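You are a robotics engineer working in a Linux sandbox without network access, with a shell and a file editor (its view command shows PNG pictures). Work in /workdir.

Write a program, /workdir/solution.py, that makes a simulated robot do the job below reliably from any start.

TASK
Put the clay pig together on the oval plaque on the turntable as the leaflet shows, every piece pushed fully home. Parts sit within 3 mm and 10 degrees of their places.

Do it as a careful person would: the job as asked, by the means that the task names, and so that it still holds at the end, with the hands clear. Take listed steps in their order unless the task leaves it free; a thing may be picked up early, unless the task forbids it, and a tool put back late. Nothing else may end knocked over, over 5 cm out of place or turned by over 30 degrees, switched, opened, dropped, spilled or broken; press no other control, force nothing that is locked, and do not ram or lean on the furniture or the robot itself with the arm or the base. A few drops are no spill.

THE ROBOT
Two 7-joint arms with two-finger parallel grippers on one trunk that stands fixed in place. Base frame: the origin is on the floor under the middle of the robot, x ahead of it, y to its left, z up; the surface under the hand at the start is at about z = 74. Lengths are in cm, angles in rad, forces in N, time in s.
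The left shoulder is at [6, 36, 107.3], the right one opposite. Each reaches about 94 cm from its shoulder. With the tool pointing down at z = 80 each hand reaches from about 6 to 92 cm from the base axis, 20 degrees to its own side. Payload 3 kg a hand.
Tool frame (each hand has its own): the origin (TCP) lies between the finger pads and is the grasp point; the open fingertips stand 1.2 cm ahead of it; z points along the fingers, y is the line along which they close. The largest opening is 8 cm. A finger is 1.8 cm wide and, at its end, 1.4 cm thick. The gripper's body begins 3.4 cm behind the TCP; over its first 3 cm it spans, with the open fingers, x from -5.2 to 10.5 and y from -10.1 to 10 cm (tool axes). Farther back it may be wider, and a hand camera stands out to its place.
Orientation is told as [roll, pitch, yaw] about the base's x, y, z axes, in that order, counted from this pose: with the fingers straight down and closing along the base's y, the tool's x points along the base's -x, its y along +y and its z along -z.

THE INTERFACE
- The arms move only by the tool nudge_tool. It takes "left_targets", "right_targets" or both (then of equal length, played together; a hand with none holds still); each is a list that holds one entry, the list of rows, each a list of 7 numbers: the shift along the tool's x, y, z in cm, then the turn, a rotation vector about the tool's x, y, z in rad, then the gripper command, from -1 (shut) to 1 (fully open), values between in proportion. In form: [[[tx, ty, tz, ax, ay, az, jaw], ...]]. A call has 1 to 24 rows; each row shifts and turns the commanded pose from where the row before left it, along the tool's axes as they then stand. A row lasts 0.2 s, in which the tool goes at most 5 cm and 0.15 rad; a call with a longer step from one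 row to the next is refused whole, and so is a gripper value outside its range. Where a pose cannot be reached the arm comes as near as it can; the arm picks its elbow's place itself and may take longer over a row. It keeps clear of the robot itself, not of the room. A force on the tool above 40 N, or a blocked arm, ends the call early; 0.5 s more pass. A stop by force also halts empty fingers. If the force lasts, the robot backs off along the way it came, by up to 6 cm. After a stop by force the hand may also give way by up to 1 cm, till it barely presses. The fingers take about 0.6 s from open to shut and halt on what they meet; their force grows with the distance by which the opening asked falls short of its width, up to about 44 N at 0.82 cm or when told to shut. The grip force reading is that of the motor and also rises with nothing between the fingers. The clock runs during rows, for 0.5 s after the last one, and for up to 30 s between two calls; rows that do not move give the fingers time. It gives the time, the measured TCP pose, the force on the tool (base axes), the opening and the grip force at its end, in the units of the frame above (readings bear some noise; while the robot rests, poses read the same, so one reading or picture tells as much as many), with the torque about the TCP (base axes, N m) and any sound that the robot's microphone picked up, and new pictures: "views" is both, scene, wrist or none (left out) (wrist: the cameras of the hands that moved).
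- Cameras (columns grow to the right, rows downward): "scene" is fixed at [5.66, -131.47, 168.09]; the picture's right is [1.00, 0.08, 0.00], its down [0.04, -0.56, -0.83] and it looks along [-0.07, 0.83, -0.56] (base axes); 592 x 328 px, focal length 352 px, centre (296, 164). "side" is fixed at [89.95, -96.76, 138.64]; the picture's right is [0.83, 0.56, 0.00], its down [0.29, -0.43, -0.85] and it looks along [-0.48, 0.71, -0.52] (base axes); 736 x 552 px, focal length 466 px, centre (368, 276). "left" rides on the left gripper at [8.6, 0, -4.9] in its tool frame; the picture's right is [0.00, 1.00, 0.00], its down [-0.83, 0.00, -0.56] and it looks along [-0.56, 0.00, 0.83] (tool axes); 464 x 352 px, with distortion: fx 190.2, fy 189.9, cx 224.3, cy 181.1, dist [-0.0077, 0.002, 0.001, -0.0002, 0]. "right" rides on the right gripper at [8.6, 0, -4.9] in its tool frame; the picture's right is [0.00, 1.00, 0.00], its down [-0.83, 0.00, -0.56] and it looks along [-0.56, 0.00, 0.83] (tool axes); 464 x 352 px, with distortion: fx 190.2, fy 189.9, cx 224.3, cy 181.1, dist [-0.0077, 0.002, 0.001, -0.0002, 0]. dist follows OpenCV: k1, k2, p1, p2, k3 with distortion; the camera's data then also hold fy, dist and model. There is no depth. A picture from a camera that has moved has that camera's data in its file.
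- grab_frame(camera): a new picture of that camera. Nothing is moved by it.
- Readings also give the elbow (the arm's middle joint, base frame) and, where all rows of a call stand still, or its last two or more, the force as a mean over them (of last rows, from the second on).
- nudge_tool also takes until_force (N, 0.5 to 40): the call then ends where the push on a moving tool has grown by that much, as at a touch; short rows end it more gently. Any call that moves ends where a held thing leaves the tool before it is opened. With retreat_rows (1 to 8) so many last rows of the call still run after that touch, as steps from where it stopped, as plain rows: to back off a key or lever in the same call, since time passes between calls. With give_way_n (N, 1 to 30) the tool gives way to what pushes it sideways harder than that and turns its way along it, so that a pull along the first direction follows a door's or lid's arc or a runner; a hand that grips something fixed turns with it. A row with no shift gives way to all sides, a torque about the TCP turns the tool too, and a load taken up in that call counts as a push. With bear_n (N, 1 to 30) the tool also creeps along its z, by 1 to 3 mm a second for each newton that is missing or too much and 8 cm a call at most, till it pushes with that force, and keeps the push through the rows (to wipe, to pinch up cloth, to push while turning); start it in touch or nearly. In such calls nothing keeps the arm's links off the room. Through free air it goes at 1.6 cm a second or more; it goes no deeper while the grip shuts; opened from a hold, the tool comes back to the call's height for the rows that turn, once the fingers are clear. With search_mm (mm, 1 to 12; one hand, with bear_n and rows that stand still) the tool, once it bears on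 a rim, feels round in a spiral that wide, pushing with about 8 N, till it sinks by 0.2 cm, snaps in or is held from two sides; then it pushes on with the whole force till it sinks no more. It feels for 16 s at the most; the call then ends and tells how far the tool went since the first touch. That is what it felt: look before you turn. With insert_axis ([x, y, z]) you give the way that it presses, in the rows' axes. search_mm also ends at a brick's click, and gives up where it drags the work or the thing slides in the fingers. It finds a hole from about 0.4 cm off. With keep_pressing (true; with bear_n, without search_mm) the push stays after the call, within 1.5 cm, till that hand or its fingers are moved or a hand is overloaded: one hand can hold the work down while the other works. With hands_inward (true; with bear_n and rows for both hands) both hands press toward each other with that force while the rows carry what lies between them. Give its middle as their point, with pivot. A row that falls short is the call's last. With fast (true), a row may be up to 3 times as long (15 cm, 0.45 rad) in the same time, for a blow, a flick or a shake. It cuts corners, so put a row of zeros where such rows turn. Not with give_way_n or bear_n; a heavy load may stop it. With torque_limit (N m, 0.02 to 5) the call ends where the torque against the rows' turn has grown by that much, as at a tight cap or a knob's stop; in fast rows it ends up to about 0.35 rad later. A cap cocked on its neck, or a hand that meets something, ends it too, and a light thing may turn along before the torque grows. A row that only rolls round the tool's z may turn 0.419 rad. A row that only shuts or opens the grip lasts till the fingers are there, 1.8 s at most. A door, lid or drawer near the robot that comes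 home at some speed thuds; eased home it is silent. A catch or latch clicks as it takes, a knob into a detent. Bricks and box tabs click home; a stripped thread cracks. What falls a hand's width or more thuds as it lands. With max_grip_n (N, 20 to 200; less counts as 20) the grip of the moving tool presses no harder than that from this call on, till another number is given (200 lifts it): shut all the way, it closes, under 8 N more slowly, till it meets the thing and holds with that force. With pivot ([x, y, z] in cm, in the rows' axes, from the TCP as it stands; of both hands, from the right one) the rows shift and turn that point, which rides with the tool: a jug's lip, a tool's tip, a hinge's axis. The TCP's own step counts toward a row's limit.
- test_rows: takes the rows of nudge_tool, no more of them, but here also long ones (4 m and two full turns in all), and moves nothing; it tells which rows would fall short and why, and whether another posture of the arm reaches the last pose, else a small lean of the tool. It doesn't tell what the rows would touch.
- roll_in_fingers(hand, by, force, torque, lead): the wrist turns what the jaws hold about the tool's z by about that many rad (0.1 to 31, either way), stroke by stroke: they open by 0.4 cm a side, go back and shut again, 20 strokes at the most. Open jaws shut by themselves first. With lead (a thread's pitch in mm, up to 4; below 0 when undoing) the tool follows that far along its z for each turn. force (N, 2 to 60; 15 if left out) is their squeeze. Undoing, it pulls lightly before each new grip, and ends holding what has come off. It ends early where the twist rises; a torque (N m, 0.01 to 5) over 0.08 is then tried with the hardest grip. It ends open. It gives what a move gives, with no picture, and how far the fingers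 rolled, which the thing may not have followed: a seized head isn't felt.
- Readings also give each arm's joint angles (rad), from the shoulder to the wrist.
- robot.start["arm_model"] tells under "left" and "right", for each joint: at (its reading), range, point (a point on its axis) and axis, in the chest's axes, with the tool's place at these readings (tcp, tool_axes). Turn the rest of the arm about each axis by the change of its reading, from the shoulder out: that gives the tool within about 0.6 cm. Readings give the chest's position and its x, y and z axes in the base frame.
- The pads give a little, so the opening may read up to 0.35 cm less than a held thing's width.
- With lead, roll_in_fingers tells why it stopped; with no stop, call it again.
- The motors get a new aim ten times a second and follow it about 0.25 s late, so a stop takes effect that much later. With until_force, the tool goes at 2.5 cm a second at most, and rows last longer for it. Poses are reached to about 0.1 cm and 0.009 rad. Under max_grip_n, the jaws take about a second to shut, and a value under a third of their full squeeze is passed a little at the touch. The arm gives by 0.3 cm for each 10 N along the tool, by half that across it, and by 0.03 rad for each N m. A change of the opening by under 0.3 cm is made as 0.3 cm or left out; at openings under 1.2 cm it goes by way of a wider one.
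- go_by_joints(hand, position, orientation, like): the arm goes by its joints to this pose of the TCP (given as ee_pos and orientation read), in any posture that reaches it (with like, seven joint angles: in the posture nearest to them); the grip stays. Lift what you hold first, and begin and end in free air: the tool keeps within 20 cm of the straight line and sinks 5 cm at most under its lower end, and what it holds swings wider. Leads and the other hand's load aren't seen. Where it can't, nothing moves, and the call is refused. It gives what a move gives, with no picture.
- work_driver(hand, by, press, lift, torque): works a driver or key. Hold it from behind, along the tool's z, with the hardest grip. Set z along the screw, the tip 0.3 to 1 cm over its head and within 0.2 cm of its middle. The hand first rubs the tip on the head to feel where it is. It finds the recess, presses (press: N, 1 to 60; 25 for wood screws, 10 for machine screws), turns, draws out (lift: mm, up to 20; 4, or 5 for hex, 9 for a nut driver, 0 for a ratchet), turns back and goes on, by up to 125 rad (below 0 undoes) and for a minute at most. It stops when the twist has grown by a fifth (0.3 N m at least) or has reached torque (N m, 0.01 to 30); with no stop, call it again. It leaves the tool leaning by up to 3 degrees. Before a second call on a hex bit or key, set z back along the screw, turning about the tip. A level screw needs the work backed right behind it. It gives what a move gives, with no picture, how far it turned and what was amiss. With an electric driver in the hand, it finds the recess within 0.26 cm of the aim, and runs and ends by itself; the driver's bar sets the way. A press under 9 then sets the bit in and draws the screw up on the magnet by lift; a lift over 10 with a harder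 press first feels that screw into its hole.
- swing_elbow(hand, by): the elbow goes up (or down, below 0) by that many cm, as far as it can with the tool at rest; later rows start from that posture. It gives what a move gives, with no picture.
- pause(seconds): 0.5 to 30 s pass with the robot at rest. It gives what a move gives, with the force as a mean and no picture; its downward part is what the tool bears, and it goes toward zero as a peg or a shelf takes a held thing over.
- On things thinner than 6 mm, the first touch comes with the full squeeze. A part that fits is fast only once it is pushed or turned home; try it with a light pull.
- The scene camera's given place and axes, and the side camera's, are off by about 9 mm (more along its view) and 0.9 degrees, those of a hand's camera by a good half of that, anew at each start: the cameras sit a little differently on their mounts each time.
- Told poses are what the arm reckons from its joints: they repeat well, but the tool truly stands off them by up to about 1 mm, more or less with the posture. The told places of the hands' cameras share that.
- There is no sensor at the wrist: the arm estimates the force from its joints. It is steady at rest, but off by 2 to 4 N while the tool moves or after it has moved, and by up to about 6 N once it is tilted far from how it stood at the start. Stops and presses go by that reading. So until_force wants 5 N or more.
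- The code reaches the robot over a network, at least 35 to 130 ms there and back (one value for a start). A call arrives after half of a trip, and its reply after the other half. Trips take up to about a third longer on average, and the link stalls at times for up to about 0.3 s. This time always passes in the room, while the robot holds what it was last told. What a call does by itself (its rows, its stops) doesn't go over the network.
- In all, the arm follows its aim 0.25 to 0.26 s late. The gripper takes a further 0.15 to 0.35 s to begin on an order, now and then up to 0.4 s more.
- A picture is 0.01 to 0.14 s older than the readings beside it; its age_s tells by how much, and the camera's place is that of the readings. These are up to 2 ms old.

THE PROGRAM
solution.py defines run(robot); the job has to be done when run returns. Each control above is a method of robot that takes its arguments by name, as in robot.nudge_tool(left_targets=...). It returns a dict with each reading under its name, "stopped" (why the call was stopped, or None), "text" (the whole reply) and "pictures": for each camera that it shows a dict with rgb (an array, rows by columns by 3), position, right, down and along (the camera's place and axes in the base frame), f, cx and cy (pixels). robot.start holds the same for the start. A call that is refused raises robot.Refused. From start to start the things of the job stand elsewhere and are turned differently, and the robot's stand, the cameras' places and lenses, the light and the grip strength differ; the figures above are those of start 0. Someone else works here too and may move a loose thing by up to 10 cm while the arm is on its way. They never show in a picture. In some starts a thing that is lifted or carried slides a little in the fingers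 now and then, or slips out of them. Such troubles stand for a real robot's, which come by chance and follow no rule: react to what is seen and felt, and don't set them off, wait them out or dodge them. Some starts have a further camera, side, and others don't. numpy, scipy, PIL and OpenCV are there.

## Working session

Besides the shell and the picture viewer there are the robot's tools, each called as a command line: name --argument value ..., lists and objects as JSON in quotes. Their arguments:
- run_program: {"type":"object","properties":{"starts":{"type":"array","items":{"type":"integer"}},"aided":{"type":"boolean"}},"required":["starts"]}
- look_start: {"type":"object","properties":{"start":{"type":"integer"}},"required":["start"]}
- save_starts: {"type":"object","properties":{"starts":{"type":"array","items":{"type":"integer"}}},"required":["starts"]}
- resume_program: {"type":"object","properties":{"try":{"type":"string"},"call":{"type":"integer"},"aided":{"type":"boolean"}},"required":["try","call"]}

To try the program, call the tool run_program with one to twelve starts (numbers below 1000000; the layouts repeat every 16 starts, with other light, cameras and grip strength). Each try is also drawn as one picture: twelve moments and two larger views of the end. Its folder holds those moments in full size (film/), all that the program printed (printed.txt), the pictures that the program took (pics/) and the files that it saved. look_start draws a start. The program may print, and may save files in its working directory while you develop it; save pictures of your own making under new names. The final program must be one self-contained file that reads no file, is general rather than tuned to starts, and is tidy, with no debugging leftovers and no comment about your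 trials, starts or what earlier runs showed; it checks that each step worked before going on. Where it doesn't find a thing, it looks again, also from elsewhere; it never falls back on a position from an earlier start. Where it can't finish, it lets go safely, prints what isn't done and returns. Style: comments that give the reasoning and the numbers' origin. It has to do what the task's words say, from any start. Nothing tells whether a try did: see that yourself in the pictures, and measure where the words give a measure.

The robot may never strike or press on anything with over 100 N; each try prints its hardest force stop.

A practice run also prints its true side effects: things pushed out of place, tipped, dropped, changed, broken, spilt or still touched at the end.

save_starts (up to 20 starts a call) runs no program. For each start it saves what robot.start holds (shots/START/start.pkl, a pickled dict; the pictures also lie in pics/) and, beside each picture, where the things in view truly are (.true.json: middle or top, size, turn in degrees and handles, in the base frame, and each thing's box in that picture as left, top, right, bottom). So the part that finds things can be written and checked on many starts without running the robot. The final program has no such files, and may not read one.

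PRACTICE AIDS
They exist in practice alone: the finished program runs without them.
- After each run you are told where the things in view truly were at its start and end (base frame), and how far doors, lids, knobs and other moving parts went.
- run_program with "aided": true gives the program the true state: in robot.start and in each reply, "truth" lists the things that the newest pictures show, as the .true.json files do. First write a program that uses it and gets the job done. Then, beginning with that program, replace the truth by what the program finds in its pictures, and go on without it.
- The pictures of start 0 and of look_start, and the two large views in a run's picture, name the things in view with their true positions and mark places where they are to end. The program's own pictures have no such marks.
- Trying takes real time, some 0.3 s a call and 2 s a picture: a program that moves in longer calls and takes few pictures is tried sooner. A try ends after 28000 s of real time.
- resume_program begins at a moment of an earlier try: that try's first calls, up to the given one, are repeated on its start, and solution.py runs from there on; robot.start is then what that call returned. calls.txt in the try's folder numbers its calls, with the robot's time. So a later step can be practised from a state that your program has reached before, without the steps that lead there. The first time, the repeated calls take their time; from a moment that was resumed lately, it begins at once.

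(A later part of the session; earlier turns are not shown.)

```bash
cd /workdir; cat src/e_view.py src/f_room.py
```

```text
# ----------------------------------------------------------------------------------------------
# Pictures, and fitting shapes to their edges
# ----------------------------------------------------------------------------------------------
def step(x):
    return 0.5 + 0.5 * np.tanh(x)


class View:
    """A hand camera's picture. Colours are told by ratios, which shade leaves alone: warmth,
    log(R / B), is 0.6 on the wood and 0.1 on the clay; redness is 0 on both and 0.27 on red parts."""

    def __init__(self, picture, hand, T, balance=(1, 1, 1)):
        self.hand, self.T = hand, T
        self.focal = np.array([picture["f"], picture.get("fy", picture["f"])])
        self.centre = np.array([picture["cx"], picture["cy"]])
        self.dist = np.array(picture.get("dist", np.zeros(5)), float)
        self.rgb = picture["rgb"] * np.array(balance, np.float32)
        self.size = np.array(self.rgb.shape[1::-1])
        self.screens = []           # the fingers: things that hide others in this picture only

    def project(self, points, T=None):
        """Pixels of points given in the base frame, or in a frame with the pose T."""
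        p = place(inverse(self.T) if T is None else inverse(self.T) @ T, points)
        return self.pixels(p)

    def pixels(self, p):
        depth = np.maximum(p[..., 2], 0.5)
        x, y = p[..., 0] / depth, p[..., 1] / depth
        k1, k2, p1, p2, k3 = self.dist
        r = np.minimum(x * x + y * y, 4)
        grow = 1 + r * (k1 + r * (k2 + r * k3))
        return np.stack([x * grow + 2 * p1 * x * y + p2 * (r + 2 * x * x),
                         y * grow + p1 * (r + 2 * y * y) + 2 * p2 * x * y], -1) * self.focal + self.centre

    def rays(self, pixels):
        flat = (pixels - self.centre) / self.focal
        for _ in range(2):
            flat = flat + (pixels - self.pixels(np.c_[flat, np.ones(len(flat))])) / self.focal
        return unit(np.c_[flat, np.ones(len(flat))] @ self.T[:3, :3].T)

    def holds(self, pixels, border=2):
        return np.all((pixels > border) & (pixels < self.size - 1 - border), -1)

    def coarse_rays(self):
        return self.rays(grid(*[np.arange(1.5, n, 4) for n in self.size[::-1]])[:, ::-1])

    def spread(self, values):
        """A value to each of the coarse rays, as a picture."""
        return cv2.resize(values.reshape(-1, len(np.arange(1.5, self.size[0], 4))).astype(np.float32), tuple(self.size))

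    def covered(self, things):
        """A mask of the pixels that the things and the fingers fill, with a margin."""
        hit = first_hits(self.screens + list(things), self.T[:3, 3], self.coarse_rays())[0]
        return cv2.dilate(self.spread(np.isfinite(hit)), np.ones((5, 5))) > 0.3

    def scale(self, point):
        """Pixels to the cm at that point."""
        return self.focal[0] / np.linalg.norm(point - self.T[:3, 3], axis=-1)

    def sample(self, pixels, image=None):
        flat = pixels.reshape(-1, 2).astype(np.float32)
        image = self.rgb if image is None else image
        if not len(flat):
            return np.zeros(pixels.shape[:-1] + image.shape[2:])
        out = [cv2.remap(image, flat[None, i:i + 30000], None, cv2.INTER_LINEAR,
                         borderMode=cv2.BORDER_REPLICATE)[0] for i in range(0, len(flat), 30000)]
        return np.concatenate(out).reshape(pixels.shape[:-1] + image.shape[2:])


def tones(rgb):
    """Lightness, warmth and redness. The 6 keeps the grain of dark pixels out of the ratios."""
    r, g, b = np.moveaxis(np.log(rgb + 6), -1, 0)
    return (r + g + b) / 3, r - b, (r - g) - 0.62 * (g - b)


def looks_like(colour, light, warmth, redness):
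    if colour in ("clay", "white", "cream", "paper"):
        return step((0.38 - warmth) / 0.07) * step((0.14 - redness) / 0.05)
    if colour == "red":
        return step((redness - 0.13) / 0.05)
    if colour == "wood":
        return step((warmth - 0.27) / 0.08) * step((0.15 - redness) / 0.05)
    return np.ones_like(light)


def first_hits(things, origin, rays, but=None):
    """For each ray the distance to the first solid that it meets, and that solid's colour."""
    distance, colour = np.full(len(rays), np.inf), np.full(len(rays), "", "U5")
    for thing in things:
        own, own_rays = place(inverse(thing.T), origin), rays @ thing.T[:3, :3]
        for solid in thing.solids:
            if but is None or thing is not but[0] or solid is not but[1]:
                t = solid.entry(own, own_rays)
                colour[t < distance] = solid.colour
                distance = np.minimum(distance, t)
    return distance, colour


def outline(view, thing, others, spacing=2.0):
    """The thing's edges as they should show: points in its own frame, the outward direction in the
    picture, and the colour inside. Hidden edges are left out, and those against the same colour."""
    points, normals, colours = [np.zeros((0, 3))], [np.zeros((0, 2))], []
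    eye = view.T[:3, 3]
    around = [thing] + view.screens + list(others)
    for solid in thing.solids:
        seen = place(inverse(view.T) @ thing.T, solid.points)
        uv = view.pixels(seen)
        if solid.colour == "vague" or seen[:, 2].min() < 1 or np.any(uv.max(0) < 0) or np.any(uv.min(0) > view.size):
            continue
        ring = cv2.convexHull(uv.astype(np.float32), returnPoints=False).ravel()
        ring = np.r_[ring, ring[0]]
        length = np.r_[0, np.cumsum(np.linalg.norm(np.diff(uv[ring], axis=0), axis=1))]
        if length[-1] < 5:
            continue
        count = int(np.clip(length[-1] / spacing, 8, 110))
        s = (np.arange(count) + 0.5) * length[-1] / count
        ahead, behind = (np.c_[[np.interp((s + d) % length[-1], length, c) for c in uv[ring].T]].T
                         for d in (0.7, -0.7))
        normal = unit((ahead - behind) @ [[0, -1], [1, 0]])
        own = np.c_[[np.interp(s, length, c) for c in solid.points[ring].T]].T
        world, pixels = place(thing.T, own), view.project(own, thing.T)
        keep = view.holds(pixels, 3)
        if not keep.any():
            continue
        own, normal, world, pixels = own[keep], normal[keep], world[keep], pixels[keep]
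        far = np.linalg.norm(world - eye, axis=1)
        distance, colour = first_hits(around, eye, view.rays(np.r_[pixels, pixels + 1.5 * normal]), (thing, solid))
        (on, beside), behind = distance.reshape(2, -1), colour[len(own):]
        keep = (on > far - 0.04) & (beside > far - 0.6) & (behind != solid.colour)
        points.append(own[keep])
        normals.append(normal[keep])
        colours += [solid.colour] * keep.sum()
    return np.concatenate(points), np.concatenate(normals), np.array(colours, "U5")


def find_edges(view, pixels, normals, colours, reach):
    """For each expected edge point: how many pixels outward the edge really is, and a weight."""
    offsets = np.arange(-np.ceil(reach) - 2, np.ceil(reach) + 2.1, 0.5)
    line = pixels[:, None] + offsets[:, None] * normals[:, None]
    beside = 0.7 * normals[:, None] @ [[0, -1], [1, 0]]
    rgb = (view.sample(line - beside) + view.sample(line + beside)) / 2
    tone = np.stack(tones(rgb), -1)
    inner, change = tone[:, 1:-7], tone[:, 6:-2] - tone[:, 2:-6]
    strength = np.linalg.norm(change * [0.8, 1.6, 3.0], axis=-1)
    for colour in set(colours):
        rows = colours == colour
        if colour == "dark":
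            strength[rows] = np.maximum(change[rows, :, 0], 0)
        else:
            strength[rows] *= looks_like(colour, *np.moveaxis(inner[rows], -1, 0))
    best = np.argmax(strength * np.exp(-0.5 * (offsets[4:-4] / reach) ** 2), 1)
    rows = np.arange(len(pixels))
    # The edge lies where the colour is halfway between those 2 px to either side.
    window = rgb[rows[:, None], best[:, None] + np.arange(9)]
    span = window[:, :2].mean(1) - window[:, -2:].mean(1)
    share = np.einsum("nsc,nc->ns", window - window[:, -2:].mean(1)[:, None], span)
    share /= np.maximum(np.sum(span ** 2, 1), 1)[:, None]
    fine = np.clip(0.5 * share[:, 1:-1].sum(1) - 1.75, -1, 1)
    return offsets[4:-4][best] + fine, step((strength[rows, best] - 0.16) / 0.06)


def match_edges(view, thing, others, reach):
    """The thing's outline points, their outward directions, where the edges are and their weights."""
    points, normals, colours = outline(view, thing, others)
    if not len(points):
        return points, normals, normals, np.zeros(0)
    pixels = view.project(points, thing.T)
    offsets, weights = find_edges(view, pixels, normals, colours, reach)
    return points, normals, pixels + offsets[:, None] * normals, weights


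def belief(shift, swing, axes=np.eye(3)):
    """The weight of a first guess, from its spread along (cm) and about (rad) three axes."""
    both = np.kron(np.eye(2), axes)
    return both @ np.diag(1 / np.r_[np.broadcast_to(shift, 3), np.broadcast_to(swing, 3)] ** 2) @ both.T


def middle(thing):
    return place(thing.T, thing.solids[0].middle)


def fit(things, views, others, beliefs, reaches=(4, 2.5, 1.5), mount_belief=None):
    """Moves the things till their outlines lie on the pictures' edges, looking as many pixels to
    either side as each of reaches says. With mount_belief the cameras' seats on their hands are
    corrected too. Returns, for each thing, how many outline points found their edge, of how many."""
    mounts = HANDS * (mount_belief is not None)
    weight = linalg.block_diag(*beliefs, *[mount_belief] * len(mounts))
    moved = np.zeros(len(weight))
    for reach in reaches:
        matches = [(i, view, *match_edges(view, thing, [t for t in things if t is not thing] + list(others), reach))
                   for i, thing in enumerate(things) for view in views]
        for _ in range(4):
            normal, pull, tally = weight.copy(), -weight @ moved, np.zeros((len(things), 2))
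            for i, view, points, normals, edges, trust in matches:
                world = place(things[i].T, points)
                p = place(inverse(view.T), world)
                miss = np.sum((edges - view.pixels(p)) * normals, 1)
                slope = normals * view.focal / p[:, 2:]
                slope = np.c_[slope, -np.sum(slope * p[:, :2], 1) / p[:, 2]]
                in_base = slope @ view.T[:3, :3].T
                rows = np.zeros((len(p), len(weight) // 6, 6))
                rows[:, i] = np.c_[in_base, np.cross(world - middle(things[i]), in_base)]
                if mounts:
                    rows[:, len(things) + mounts.index(view.hand)] = -np.c_[slope, np.cross(p, slope)]
                rows = rows.reshape(len(p), len(weight))
                # Wrong edges are many pixels off and right ones a fraction of one.
                w = trust / (1 + (miss / (0.4 * reach)) ** 2)
                normal += rows.T @ (w[:, None] * rows)
                pull += rows.T @ (w * miss)
                tally[i] += np.sum(trust * np.exp(-0.5 * (miss / 0.8) ** 2)), len(miss)
            change = np.linalg.solve(normal, pull)
            moved += change
            for thing, d in zip(things, change.reshape(-1, 6)):
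                pivot = middle(thing)
                thing.T = pose(turn(d[3:]), pivot + d[:3]) @ shifted(thing.T, -pivot)
            for view in views if mounts else ():
                d = change.reshape(-1, 6)[len(things) + mounts.index(view.hand)]
                view.T = view.T @ pose(turn(d[3:]), d[:3])
    return tally


# ----------------------------------------------------------------------------------------------
# What the arms have to keep clear of
# ----------------------------------------------------------------------------------------------
TABLE_Z, BOARD_Z, BLOCK_Z, PLATE_Z = 74.0, 74.9, 76.7, 80.9
BOARD_HALF = np.array([16.0, 45.0])         # the ware board, with the turntable in its middle
PLATE_RADIUS, PLATE_THICKNESS, FOOT_RADIUS = 14.0, 1.2, 9.0
BLOCK_HALF = 8.5
BLOCK_HOLES = [(x, y) for x in (-6, 6) for y in (-6, 0, 6)] + [(0, 0)]
WALL_Y = 61.0                               # from the turntable's middle
LEAFLET_SIZE, LEAFLET_SLOPE = (42.0, 29.7), 60 * DEG    # an A3 sheet
TABLE_FRONT, TABLE_BACK, TABLE_END = -20.5, 36.0, -55.0     # the part of it that is in reach

# The origins lie in the middles of the plate's and the block's tops and of the leaflet's lower edge.
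# Solids of the colour "vague" only hide things: the turntable's foot and the leaflet's stand.
SHAPES["turntable"] = [Solid(lathe([(-PLATE_THICKNESS, PLATE_RADIUS), (0, PLATE_RADIUS)], sides=72), "white"),
                       Solid(lathe([(BOARD_Z - PLATE_Z, FOOT_RADIUS), (-PLATE_THICKNESS, FOOT_RADIUS)]), "vague")]
SHAPES["block"] = ([Solid(box((-BLOCK_HALF, -BLOCK_HALF, BOARD_Z - BLOCK_Z), (BLOCK_HALF, BLOCK_HALF, 0)), "wood")]
                   + [mark(pose(at=(x, y, 0)), HOLE_RADIUS) for x, y in BLOCK_HOLES])
SHAPES["leaflet"] = [Solid(box((0, y, low), (0.1, y + LEAFLET_SIZE[0] / 3, high)), "paper")
                     for y in LEAFLET_SIZE[0] * (np.arange(3) / 3 - 0.5)
                     for low, high in ((0, 10), (10, LEAFLET_SIZE[1]))]
SHAPES["leaflet"].append(Solid([(x, y * LEAFLET_SIZE[0], z) for y in (-0.5, 0.5)
                                for x, z in ((0.2, 0), (0.2, LEAFLET_SIZE[1]), (19, 11))], "vague"))

# Boxes (low and high corner) in the tool's frame; those of the palm have 3 mm to spare. A finger's
# y counts from its pad, and it thickens from 1.4 cm at the tip to 2.6 cm at the root.
FINGER = np.array([[(-0.9, 0, 0.2), (0.9, 1.6, 1.2)], [(-0.95, 0, -1.4), (0.95, 2.1, 0.2)],
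                   [(-1.1, 0, -3.4), (1.1, 2.7, -1.4)]], np.float32)
PALM = np.array([[(-2.4, -10.6, -5.5), (2.4, 10.6, -3.15)], [(-3.0, -10.6, -8), (3.0, 10.6, -5.5)],
                 [(-3.5, -10.6, -12.6), (3.5, 10.6, -8)], [(-5.5, -2.2, -9.8), (-2, 2.2, -4.2)],
                 [(6.9, -2.2, -8.9), (11.5, 2.2, -4.7)], [(3, -1.2, -10.6), (7.5, 1.2, -6.8)]], np.float32)
# Balls (x, y, z, radius) round the arm, in the four frames of Arm.links.
ARM_BALLS = [np.array(balls, float) for balls in (
    [(0, 5.5, 0, 6.3), (0, -5.5, 0, 6.3), (-6, 0, 5, 6.5), (-8.25, 0, 11, 6.2), (-8.25, 0, 17, 6)],
    [(0, 5, -17, 5), (0, 8, -11, 4), (0, 9, -6, 4), (0, 8.2, 0, 5.5), (0, 2, 0, 5.6)],
    [(-8.8, 0, -3.5, 5.2), (-8.8, 0, 2, 5.2), (-4, 0, 0, 5.8)],
    [(0, 0, -14, 4.6), (0, -6, -13, 3.0)])]
BALL_RADII = np.concatenate(ARM_BALLS)[:, 3] + 1.0
SHAPES["finger"] = [Solid(box(low - 0.1, high + 0.1), "vague") for low, high in FINGER]
SHAPES["palm"] = [Solid(box(*PALM[0]), "vague")]


def fingers_at(tool, gap):
    return [thing_at("palm", tool)] + [thing_at("finger", tool @ pose(about(2, a)) @ pose(at=gap / 2 * EY))
                                       for a in (0, np.pi)]


def box_skin(boxes, spacing):
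    points = []
    for low, high in boxes:
        axes = [np.linspace(a, b, int((b - a) / spacing) + 2) for a, b in zip(low, high)]
        grid = np.stack(np.meshgrid(*axes), -1).reshape(-1, 3)
        points.append(grid[np.any(np.isclose(grid, low) | np.isclose(grid, high), 1)])
    return np.concatenate(points).astype(np.float32)


FINGER_SKIN, PALM_SKIN = box_skin(FINGER, 1.0), box_skin(PALM, 2.2)


def gripper_skin(gap):
    finger = FINGER_SKIN + np.float32([0, gap / 2, 0])
    return np.r_[finger, finger * np.float32([1, -1, 1]), PALM_SKIN]


def outside_box(x, y, z, low, high):
    """How far points lie outside a box, along the axis on which they are farthest out."""
    return np.maximum(np.maximum(np.maximum(low[0] - x, x - high[0]), np.maximum(low[1] - y, y - high[1])),
                      np.maximum(low[2] - z, z - high[2]))


def outside_gripper(points, gap, fingers=True):
    """The same for the whole gripper, of points in the tool's frame."""
    x, y, z = points[..., 0], np.abs(points[..., 1]), points[..., 2]
    boxes = list(PALM) + list(FINGER + np.float32([0, gap / 2, 0])) * fingers
    return np.minimum.reduce([outside_box(x, y, z, *corners) for corners in boxes])


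def arm_balls(arm, q):
    return np.concatenate([place(frame, balls[:, :3]) for frame, balls in zip(arm.links(q), ARM_BALLS)], -2)


def skin(thing):
    """Points on the thing, in its own frame."""
    return np.concatenate([solid.skin for solid in thing.solids if solid.colour != "dark"])


def clearance_to(thing, tools, gap, fingers=True, enough=2.0):
    """For each tool pose how far the gripper stays from the thing, up to enough."""
    points, out = skin(thing), np.full(len(tools), enough)
    centre = (points.min(0) + points.max(0)) / 2
    local = (inverse(tools) @ thing.T).astype(np.float32)
    rough = outside_gripper(place(local, centre), gap, fingers) - np.linalg.norm(points - centre, axis=1).max()
    near = np.flatnonzero(rough < enough)
    for some in np.array_split(near, len(near) * len(points) // 100000 + 1) if len(near) else ():
        out[some] = np.minimum(outside_gripper(place(local[some], points), gap, fingers).min(1), enough)
    return out


class Room:
    """The furniture and the kit."""

    def __init__(self, turntable, block, leaflet, plaque):
        self.turntable, self.block, self.leaflet, self.plaque = turntable, block, leaflet, plaque
        self.centre = turntable.T[:2, 3].copy()     # of the board: where the turntable stood at first
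        self.built, self.loose = [], []

    def slide_turntable(self, by):
        for thing in [self.turntable, self.plaque] + self.built:
            thing.T = shifted(thing.T, by)

    def beyond_plate(self, points):
        """How far the points lie outside the plate's rim, seen from above."""
        x, y = np.float32(self.turntable.T[:2, 3])
        return np.hypot(points[..., 0] - x, points[..., 1] - y) - PLATE_RADIUS

    def furniture(self):
        return [self.turntable, self.block, self.leaflet]

    def things(self):
        return [self.plaque] + self.built + self.loose

    def floor(self, points, inset=0.0):
        """The height of the top that lies under the points, of which each counts that much smaller."""
        flat = points[..., :2] - self.centre
        on_block = np.abs(place(inverse(self.block.T), points)[..., :2]).max(-1) < BLOCK_HALF - inset
        return np.where(on_block, BLOCK_Z, np.where(np.all(np.abs(flat) < BOARD_HALF - inset, -1), BOARD_Z, TABLE_Z))

    def on_table(self, points):
        x, y = np.moveaxis(points[..., :2] - self.centre, -1, 0)
        return (x > TABLE_FRONT) & (x < TABLE_BACK) & (y > TABLE_END) & (y < WALL_Y)

    def distance(self, points):
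        """How far the points are from the furniture."""
        x, y, z = np.moveaxis(points, -1, 0)
        beyond = self.beyond_plate(points)
        half = LEAFLET_SIZE[0] / 2 + 0.5        # the leaflet and its stand, with 0.5 cm to spare
        boxes = [(np.eye(4), np.r_[self.centre - BOARD_HALF, 0], np.r_[self.centre + BOARD_HALF, BOARD_Z]),
                 (self.block.T, (-BLOCK_HALF, -BLOCK_HALF, -9), (BLOCK_HALF, BLOCK_HALF, 0)),
                 (self.leaflet.T, (-0.5, -half, -1), (25, half, LEAFLET_SIZE[1] + 0.5))]
        return np.minimum.reduce(
            [z - TABLE_Z, np.float32(self.centre[1] + WALL_Y) - y,
             np.maximum(beyond - 0.2, np.abs(z - PLATE_Z + PLATE_THICKNESS / 2) - PLATE_THICKNESS / 2),
             np.maximum(beyond + PLATE_RADIUS - FOOT_RADIUS, z - PLATE_Z)]
            + [outside_box(*np.moveaxis(place(inverse(T).astype(np.float32), points), -1, 0),
                           np.float32(low), np.float32(high)) for T, low, high in boxes])

    def clearance(self, tools, gap, but=(), floor=-np.inf):
        """For each tool pose how far the gripper stays from everything; poses that fall under floor
        are not looked at further."""
        points, out = gripper_skin(gap), np.zeros(len(tools))
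        for i in range(0, len(tools), 200):
            out[i:i + 200] = self.distance(place(tools[i:i + 200].astype(np.float32), points)).min(1)
        for thing in self.things():
            alive = out > floor
            if thing not in but and alive.any():
                out[alive] = np.minimum(out[alive], clearance_to(thing, tools[alive], gap))
        return out

    def ball_clearance(self, centres, radii):
        """The same for sets of balls, of which the last axis but one runs through a set."""
        out = self.distance(centres)
        bounds = [place(thing.T, solid.points) for thing in self.things() for solid in thing.solids
                  if solid.colour != "dark"]
        if bounds:
            low, high = np.array([(p.min(0), p.max(0)) for p in bounds]).swapaxes(0, 1)
            beyond = np.maximum(np.maximum(low - centres[..., None, :], centres[..., None, :] - high), 0)
            out = np.minimum(out, np.linalg.norm(beyond, axis=-1).min(-1))
        return (out - radii).min(-1)
```

```bash
cd /workdir; cat src/g_rig.py src/j_eyes.py src/m_job.py
```

```text
# ----------------------------------------------------------------------------------------------
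# Moving the arms
# ----------------------------------------------------------------------------------------------
MOST_ROWS, MOST_TURN = 24, 0.12     # of a call and of a row; the interface allows 0.15 rad
WIDEST = 8.0
PARKED = np.array([38.0, 33.0, 108.0])


class Setback(Exception):
    """A step did not go as planned; the job takes stock and tries again."""


def other(hand):
    return HANDS[hand == "left"]


class Rig:
    """The two arms: their readings, their commanded poses and ways that touch nothing."""

    def __init__(self, robot):
        self.robot, self.read = robot, robot.start
        self.arms = {hand: Arm(hand, robot.start) for hand in HANDS}
        self.aim = {hand: self.tool(hand) for hand in HANDS}        # rows count from here
        self.opening = {hand: WIDEST for hand in HANDS}             # as last asked for
        self.load = {hand: None for hand in HANDS}                  # a thing, posed in the tool's frame
        self.room = None

    def tool(self, hand):
        return pose(Rotation.from_euler("xyz", self.read[hand + "_orientation"]).as_matrix() @ TOOL_DOWN,
                    self.read[hand + "_ee_pos"])

    def joints(self, hand):
        return np.array(self.read[hand + "_joint angles"])

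    def gap(self, hand):
        return self.read[hand + "_finger_gap"]

    def force(self, hand):
        return np.array(self.read.get(hand + "_mean force", self.read[hand + "_force"]))

    def apart(self, hand, q, gap, other_q=None, other_gap=None):
        """For each of the postures q how far the arm stays from the other arm."""
        arm, second = self.arms[hand], self.arms[other(hand)]
        other_q = self.joints(other(hand)) if other_q is None else other_q
        other_gap = self.gap(other(hand)) if other_gap is None else other_gap
        mine, theirs = arm_balls(arm, q), arm_balls(second, other_q)
        to_tool, their_tool = inverse(arm.tool(q)), second.tool(other_q)
        return np.minimum.reduce([
            (np.linalg.norm(mine[:, :, None] - theirs, axis=-1) - BALL_RADII[:, None] - BALL_RADII).min((1, 2)),
            (outside_gripper(place(to_tool, theirs), gap) - BALL_RADII).min(1),
            (outside_gripper(place(inverse(their_tool), mine), other_gap) - BALL_RADII).min(1),
            outside_gripper(place(to_tool @ their_tool, gripper_skin(other_gap)), gap).min(1),
            outside_gripper(place(inverse(to_tool @ their_tool), gripper_skin(gap)), other_gap).min(1)])

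    def arm_clearance(self, hand, q):
        """How far the arm's links stay from the room, and its forearm from its own gripper."""
        arm = self.arms[hand]
        balls = arm_balls(arm, q)
        own = outside_gripper(place(inverse(arm.tool(q)), balls[:, :8]), WIDEST) - BALL_RADII[:8]
        return np.minimum(self.room.ball_clearance(balls, BALL_RADII), own.min(1) + 1)

    def clearance(self, hand, q):
        tools, load = self.arms[hand].tool(q), self.load[hand]
        out = np.minimum.reduce([self.room.clearance(tools, self.gap(hand)), self.arm_clearance(hand, q) + 1,
                                 self.apart(hand, q, self.gap(hand))])
        if load is not None:
            out = np.minimum(out, self.room.ball_clearance(place(tools @ load.T, skin(load)[::5]), 0))
        return out

    def postures(self, hand, T, near=None):
        """The postures for a tool pose in which the arm is clear of the room, best first."""
        arm = self.arms[hand]
        q = arm.postures(T)
        near = self.joints(hand) if near is None else near
        if not len(q):
            return q
        room = self.arm_clearance(hand, q)
        order = np.argsort(arm.awkwardness(q) + 0.04 * np.sum((q - near) ** 2, 1) + 0.6 * np.exp(-np.abs(room)))
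        return q[order[room[order] > 0]]

    def way(self, hand, goal):
        """Postures on a free way to the goal, straight in the joints between them; None without one.
        The ways that are tried lead by poses drawn back from, or lifted over, the two ends."""
        arm, start = self.arms[hand], self.joints(hand)
        least = np.minimum(1.8, self.clearance(hand, np.array([start, goal])) - 0.25)

        def free(a, b):
            travel = np.linalg.norm(np.diff(arm.tool(np.linspace(a, b, 9))[:, :3, 3], axis=0), axis=1).sum()
            q = np.linspace(a, b, int((travel + 14 * np.abs(b - a).max()) / 2.0) + 3)[1:-1]
            # Next to an end that is itself near to something, the way may be as near.
            need = np.minimum.reduce([low + 0.5 * np.abs(q - end).max(1) / 0.15 for low, end in zip(least, (start, goal))]
                                     + [np.full(len(q), 1.6)])
            return all(np.all(self.clearance(hand, q[i::4]) > need[i::4]) for i in range(min(4, len(q))))

        if free(start, goal):
            return [goal]
        nodes = [start, goal]
        for end in (start, goal):
            T = arm.tool(end)
            for by in (8 * EZ - 4 * T[:3, 2], (108 - T[2, 3]) * EZ, 14 * EZ + 12 * arm.side * EY - 8 * EX):
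                q = arm.postures(shifted(T, by))
                nodes += list(q[np.argsort(np.sum((q - end) ** 2, 1))[:1]])
        for roll in (start[6], goal[6]):
            nodes.append(np.r_[0, -0.35, 0, 2.25, 0, 1.2, roll])
        verdicts, dice = {(0, 1): False}, np.random.default_rng(0)
        for _ in range(4):
            cost = np.abs(np.array(nodes)[:, None] - nodes).max(-1) + 0.5
            while True:
                for (i, j), verdict in verdicts.items():
                    cost[i, j] = cost[j, i] = cost[i, j] if verdict else np.inf
                length, before = shortest_path(cost, indices=0, return_predecessors=True)
                if np.isinf(length[1]):
                    break
                chain = [1]
                while chain[0]:
                    chain.insert(0, before[chain[0]])
                for link in zip(chain, chain[1:]):
                    if link not in verdicts:
                        verdicts[link] = free(nodes[link[0]], nodes[link[1]])
                    if not verdicts[link]:
                        break
                else:
                    return [nodes[i] for i in chain[1:]]
            # No luck so far: some postures at random near those that are known.
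            more = np.array(nodes)[dice.integers(len(nodes), size=60)] + dice.normal(0, 0.25, (60, 7))
            more = more[np.all((more > arm.low + JOINT_MARGIN) & (more < arm.high - JOINT_MARGIN), 1)]
            nodes += list(more[self.clearance(hand, more) > 1.8][:6])
        return None

    def go(self, hand, T, q=None):
        """Takes the tool to the pose T by a free way, in the posture q or else the best one."""
        arm = self.arms[hand]
        if q is None:
            choice = self.postures(hand, T)
            choice = choice[self.apart(hand, choice, self.gap(hand)) > 0.5] if len(choice) else choice
            if not len(choice):
                raise Setback("a pose is out of reach")
            q = choice[0]
        way = self.way(hand, q)
        if way is None:
            raise Setback("there is no free way")
        for node in way:
            start = self.joints(hand)
            # In hops, so that the robot has no cause to choose a way of its own.
            for hop in np.linspace(start, node, int(np.abs(node - start).max() / 1.6) + 2)[1:]:
                self.hop(hand, T if np.allclose(hop, q) else arm.tool(hop), hop)

    def park(self, hand):
        """Takes the hand up and back to its own side, out of the other one's way."""
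        T = pose(TOOL_DOWN, PARKED * [1, self.arms[hand].side, 1])
        if np.linalg.norm(self.tool(hand)[:3, 3] - T[:3, 3]) > 1:
            self.go(hand, T)

    def hop(self, hand, T, q):
        angles = Rotation.from_matrix(T[:3, :3] @ TOOL_DOWN).as_euler("xyz")
        try:
            self.read = self.robot.go_by_joints(hand=hand, position=T[:3, 3].tolist(),
                                                orientation=angles.tolist(), like=q.tolist())
        except self.robot.Refused as refusal:
            raise Setback(f"the robot refused a move: {refusal}")
        self.aim[hand] = self.tool(hand) if self.read["stopped"] else T
        if self.read["stopped"]:
            raise Setback(self.read["stopped"])

    def play(self, hand, rows, end, **options):
        """One call of rows, after which the commanded pose is end unless the call was stopped."""
        rows = np.c_[rows, np.full(len(rows), self.opening[hand] / 4 - 1)]
        self.read = self.robot.nudge_tool(**{hand + "_targets": [rows.tolist()]}, **options)
        self.aim[hand] = self.tool(hand) if self.read["stopped"] or "bear_n" in options else end
        return not self.read["stopped"]

    def glide(self, hand, *poses, pace=2.5, **options):
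        """Straight moves through the poses, pace cm to a row. Tells whether they ran to their end."""
        run = [self.aim[hand]]
        for T in poses:
            count = max(np.linalg.norm(T[:3, 3] - run[-1][:3, 3]) / pace, turn_between(run[-1], T) / MOST_TURN)
            run += list(blend(run[-1], T, np.linspace(0, 1, int(count) + 2)[1:]))
        for i in range(0, len(run) - 1, MOST_ROWS):
            some = np.array(run[i:i + MOST_ROWS + 1])
            steps = inverse(some[:-1]) @ some[1:]
            if not self.play(hand, np.c_[steps[:, :3, 3], turn_vector(steps[:, :3, :3])], some[-1], **options):
                return False
        return True

    def stand(self, hand, rows=1, **options):
        return self.play(hand, np.zeros((rows, 6)), self.aim[hand], **options)

    def jaws(self, hand, opening, **options):
        self.opening[hand] = float(np.clip(opening, 0, WIDEST))
        self.stand(hand, **options)


# ----------------------------------------------------------------------------------------------
# Choosing where to look from
# ----------------------------------------------------------------------------------------------
FINGER_ROW = 0.3            # the fingers reach up to this slope under the picture's middle
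MOUNT_BELIEF = belief(0.35, 0.006)      # the cameras sit some 5 mm and half a degree off


class Eyes:
    """The two hand cameras. Their poses are reckoned from the tools' readings, so that an error in
    those is the same in what is seen and in where the hand then goes."""

    def __init__(self, rig):
        self.rig, self.mounts, self.balances, self.first = rig, {}, {}, []
        for hand in HANDS:
            picture = rig.read["pictures"].get(hand) or rig.robot.grab_frame(camera=hand)["pictures"][hand]
            axes = np.array([picture["right"], picture["down"], picture["along"]], float).T
            told = pose(Rotation.from_matrix(axes).as_matrix(), picture["position"])
            self.mounts[hand] = inverse(rig.tool(hand)) @ told
            self.balances[hand] = white_balance(View(picture, hand, told))
            self.first.append(self.view(hand, picture))

    def view(self, hand, picture):
        tool = self.rig.tool(hand)
        view = View(picture, hand, tool @ self.mounts[hand], self.balances[hand])
        view.tool, view.screens = tool, fingers_at(tool, self.rig.gap(hand))
        return view

    def take(self, hand):
        return self.view(hand, self.rig.robot.grab_frame(camera=hand)["pictures"][hand])

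    def calibrate(self, views, things, beliefs, others, reaches):
        fit(things, views, others, beliefs, reaches, MOUNT_BELIEF)
        self.mounts.update({view.hand: inverse(view.tool) @ view.T for view in views})

    def sharpness(self, cameras, points):
        """For cameras and points [camera, point]: what a picture tells of the point's place, as a
        3 x 3 matrix in (pixels / cm) squared; zero where the point is out of the picture."""
        lens = self.first[0]
        seen = place(inverse(cameras), points)
        slope = seen[..., :2] / np.maximum(seen[..., 2:], 0.1)
        inside = lens.holds(slope * lens.focal + lens.centre, 14) & (slope[..., 1] < FINGER_ROW)
        rays = points - cameras[:, None, :3, 3]
        weight = inside * lens.focal[0] ** 2 / np.sum(rays ** 2, -1)
        # Parts on the table hide each other in a flat view, so only views over 40 degrees count fully.
        weight *= np.where(points[:, 2] < PLATE_Z, np.clip((-unit(rays)[..., 2] - 0.5) / 0.2, 0, 1), 1)
        return weight[..., None, None] * (np.eye(3) - unit(rays)[..., None] * unit(rays)[..., None, :])

    def unhidden(self, camera, points, but):
        room, rays = self.rig.room, points - camera[:3, 3]
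        things = [thing for thing in room.furniture() + room.things() if thing not in but]
        return first_hits(things, camera[:3, 3], unit(rays))[0] > np.linalg.norm(rays, axis=1) - 0.2

    def study(self, hand, points, views, distance, enough, but=(), foci=None, most=8, spare=1.2, floor=0):
        """Adds pictures to views, taken from about that far, till the points have been seen well
        and from different sides: till the log of the determinant of their sharpness is enough."""
        rig, mount = self.rig, self.mounts[hand]
        foci = points.mean(0, keepdims=True) if foci is None else foci
        yaw, pitch, side = grid(np.arange(0, 360, 30), [-28, -10, 8, 24], [0, -25, 25][:3 if len(foci) < 3 else 1]).T
        rot = about(2, yaw * DEG) @ about(1, pitch * DEG) @ TOOL_DOWN
        # The focus lies 24 degrees off the fingers' direction: in the middle of the free picture.
        sight = about(1, -24 * DEG) @ about(0, side * DEG) @ EZ * distance + mount[:3, 3]
        tools = pose(rot, foci[:, None] - (rot @ sight[..., None])[..., 0]).reshape(-1, 4, 4)
        tools = tools[place(tools, gripper_skin(WIDEST)[::7])[..., 2].min(1) > floor]
        offers, postures = self.sharpness(tools @ mount, points), {}
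        known = np.eye(3) + sum(self.sharpness(view.T[None], points)[0] * self.unhidden(view.T, points, but)[:, None, None]
                                for view in views)

        def worth(information):
            return np.minimum(np.linalg.slogdet(information)[1], enough).mean(-1)

        for _ in range(most):
            here = rig.tool(hand)
            trouble = 1 + np.linalg.norm(tools[:, :3, 3] - here[:3, 3], axis=1) / 150 + turn_between(tools, here) / 6
            gains = worth(known + offers) - worth(known)
            while True:             # only the most promising poses are checked for reach and free sight
                i = np.argmax(gains / trouble)
                if gains[i] < (0.06 if len(foci) > 1 else 0.3):
                    return
                if i in postures:
                    break
                free = rig.room.clearance(tools[i:i + 1], rig.gap(hand))[0] > spare
                q = rig.postures(hand, tools[i]) if free else []
                postures[i] = q[0] if len(q) and rig.arms[hand].awkwardness(q[0]) < 4 else None
                offers[i] *= postures[i] is not None and self.unhidden(tools[i] @ mount, points, but)[:, None, None]
                gains[i] = worth(known + offers[i]) - worth(known)
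            try:
                rig.go(hand, tools[i])
                views.append(self.take(hand))
                known = known + offers[i]
            except Setback:
                pass
            offers[i] = 0
# ----------------------------------------------------------------------------------------------
# The job
# ----------------------------------------------------------------------------------------------
ON_A_TOP = belief((2, 2, 0.03), (0.002, 0.002, 0.1))
LEAFLET_BELIEF = belief((2, 2, 0.2), (0.01, 0.02, 0.1))


class Job:
    def __init__(self, robot):
        self.rig = Rig(robot)
        self.eyes = Eyes(self.rig)

    def find_furniture(self):
        views = self.eyes.first
        turntable = thing_at("turntable", find_turntable(views)[0])
        block, leaflet, plaque = (thing_at(kind, find(views, turntable)[0]) for kind, find in
                                  (("block", find_block), ("leaflet", find_leaflet), ("plaque", find_plaque)))
        self.eyes.calibrate(views, [turntable, block, leaflet], [belief((2, 2, 0.03), 0.002), ON_A_TOP, LEAFLET_BELIEF],
                            [], (6, 3, 1.5))
        self.room = self.rig.room = Room(turntable, block, leaflet, plaque)

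    def floor_cells(self):
        """Points just over the table wherever a part can lie and be got at."""
        cells = grid(np.arange(TABLE_FRONT + 2, 24, 2.5), np.arange(-47.5, 48, 2.5), [BOARD_Z + 0.7])
        cells[:, :2] += self.room.centre
        cells[:, 2] = self.room.floor(cells) + 0.7
        return cells[(self.room.beyond_plate(cells) > -1.5)
                     & (self.room.distance(cells) > 0)]

    def survey(self, views):
        cells = self.floor_cells()
        for hand in HANDS:
            side = self.rig.arms[hand].side
            foci = grid([-11, 0, 13], side * np.array([3, 18, 34]), [BOARD_Z]) + np.r_[self.room.centre, 0]
            self.rig.park(other(hand))
            self.eyes.study(hand, cells[side * (cells[:, 1] - self.room.centre[1]) > -1], views, 23, 12.3, foci=foci,
                            spare=1.9, floor=PLATE_Z + 2)

    def settle_furniture(self, views):
        room = self.room
        fixed = [belief((2, 2, 0.03), 0.002), ON_A_TOP]
        self.eyes.calibrate(views, [room.turntable, room.block], fixed, [room.leaflet], (10, 6, 3))
        room.plaque.T = find_plaque(views, room.turntable)[0]
        self.eyes.calibrate(views, [room.turntable, room.block, room.plaque], fixed + [ON_A_TOP], [room.leaflet],
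                            (4, 2, 1.5))
        room.centre = room.turntable.T[:2, 3].copy()
        fit([room.leaflet], views, [room.turntable, room.plaque], [LEAFLET_BELIEF], (6, 3, 2))
```

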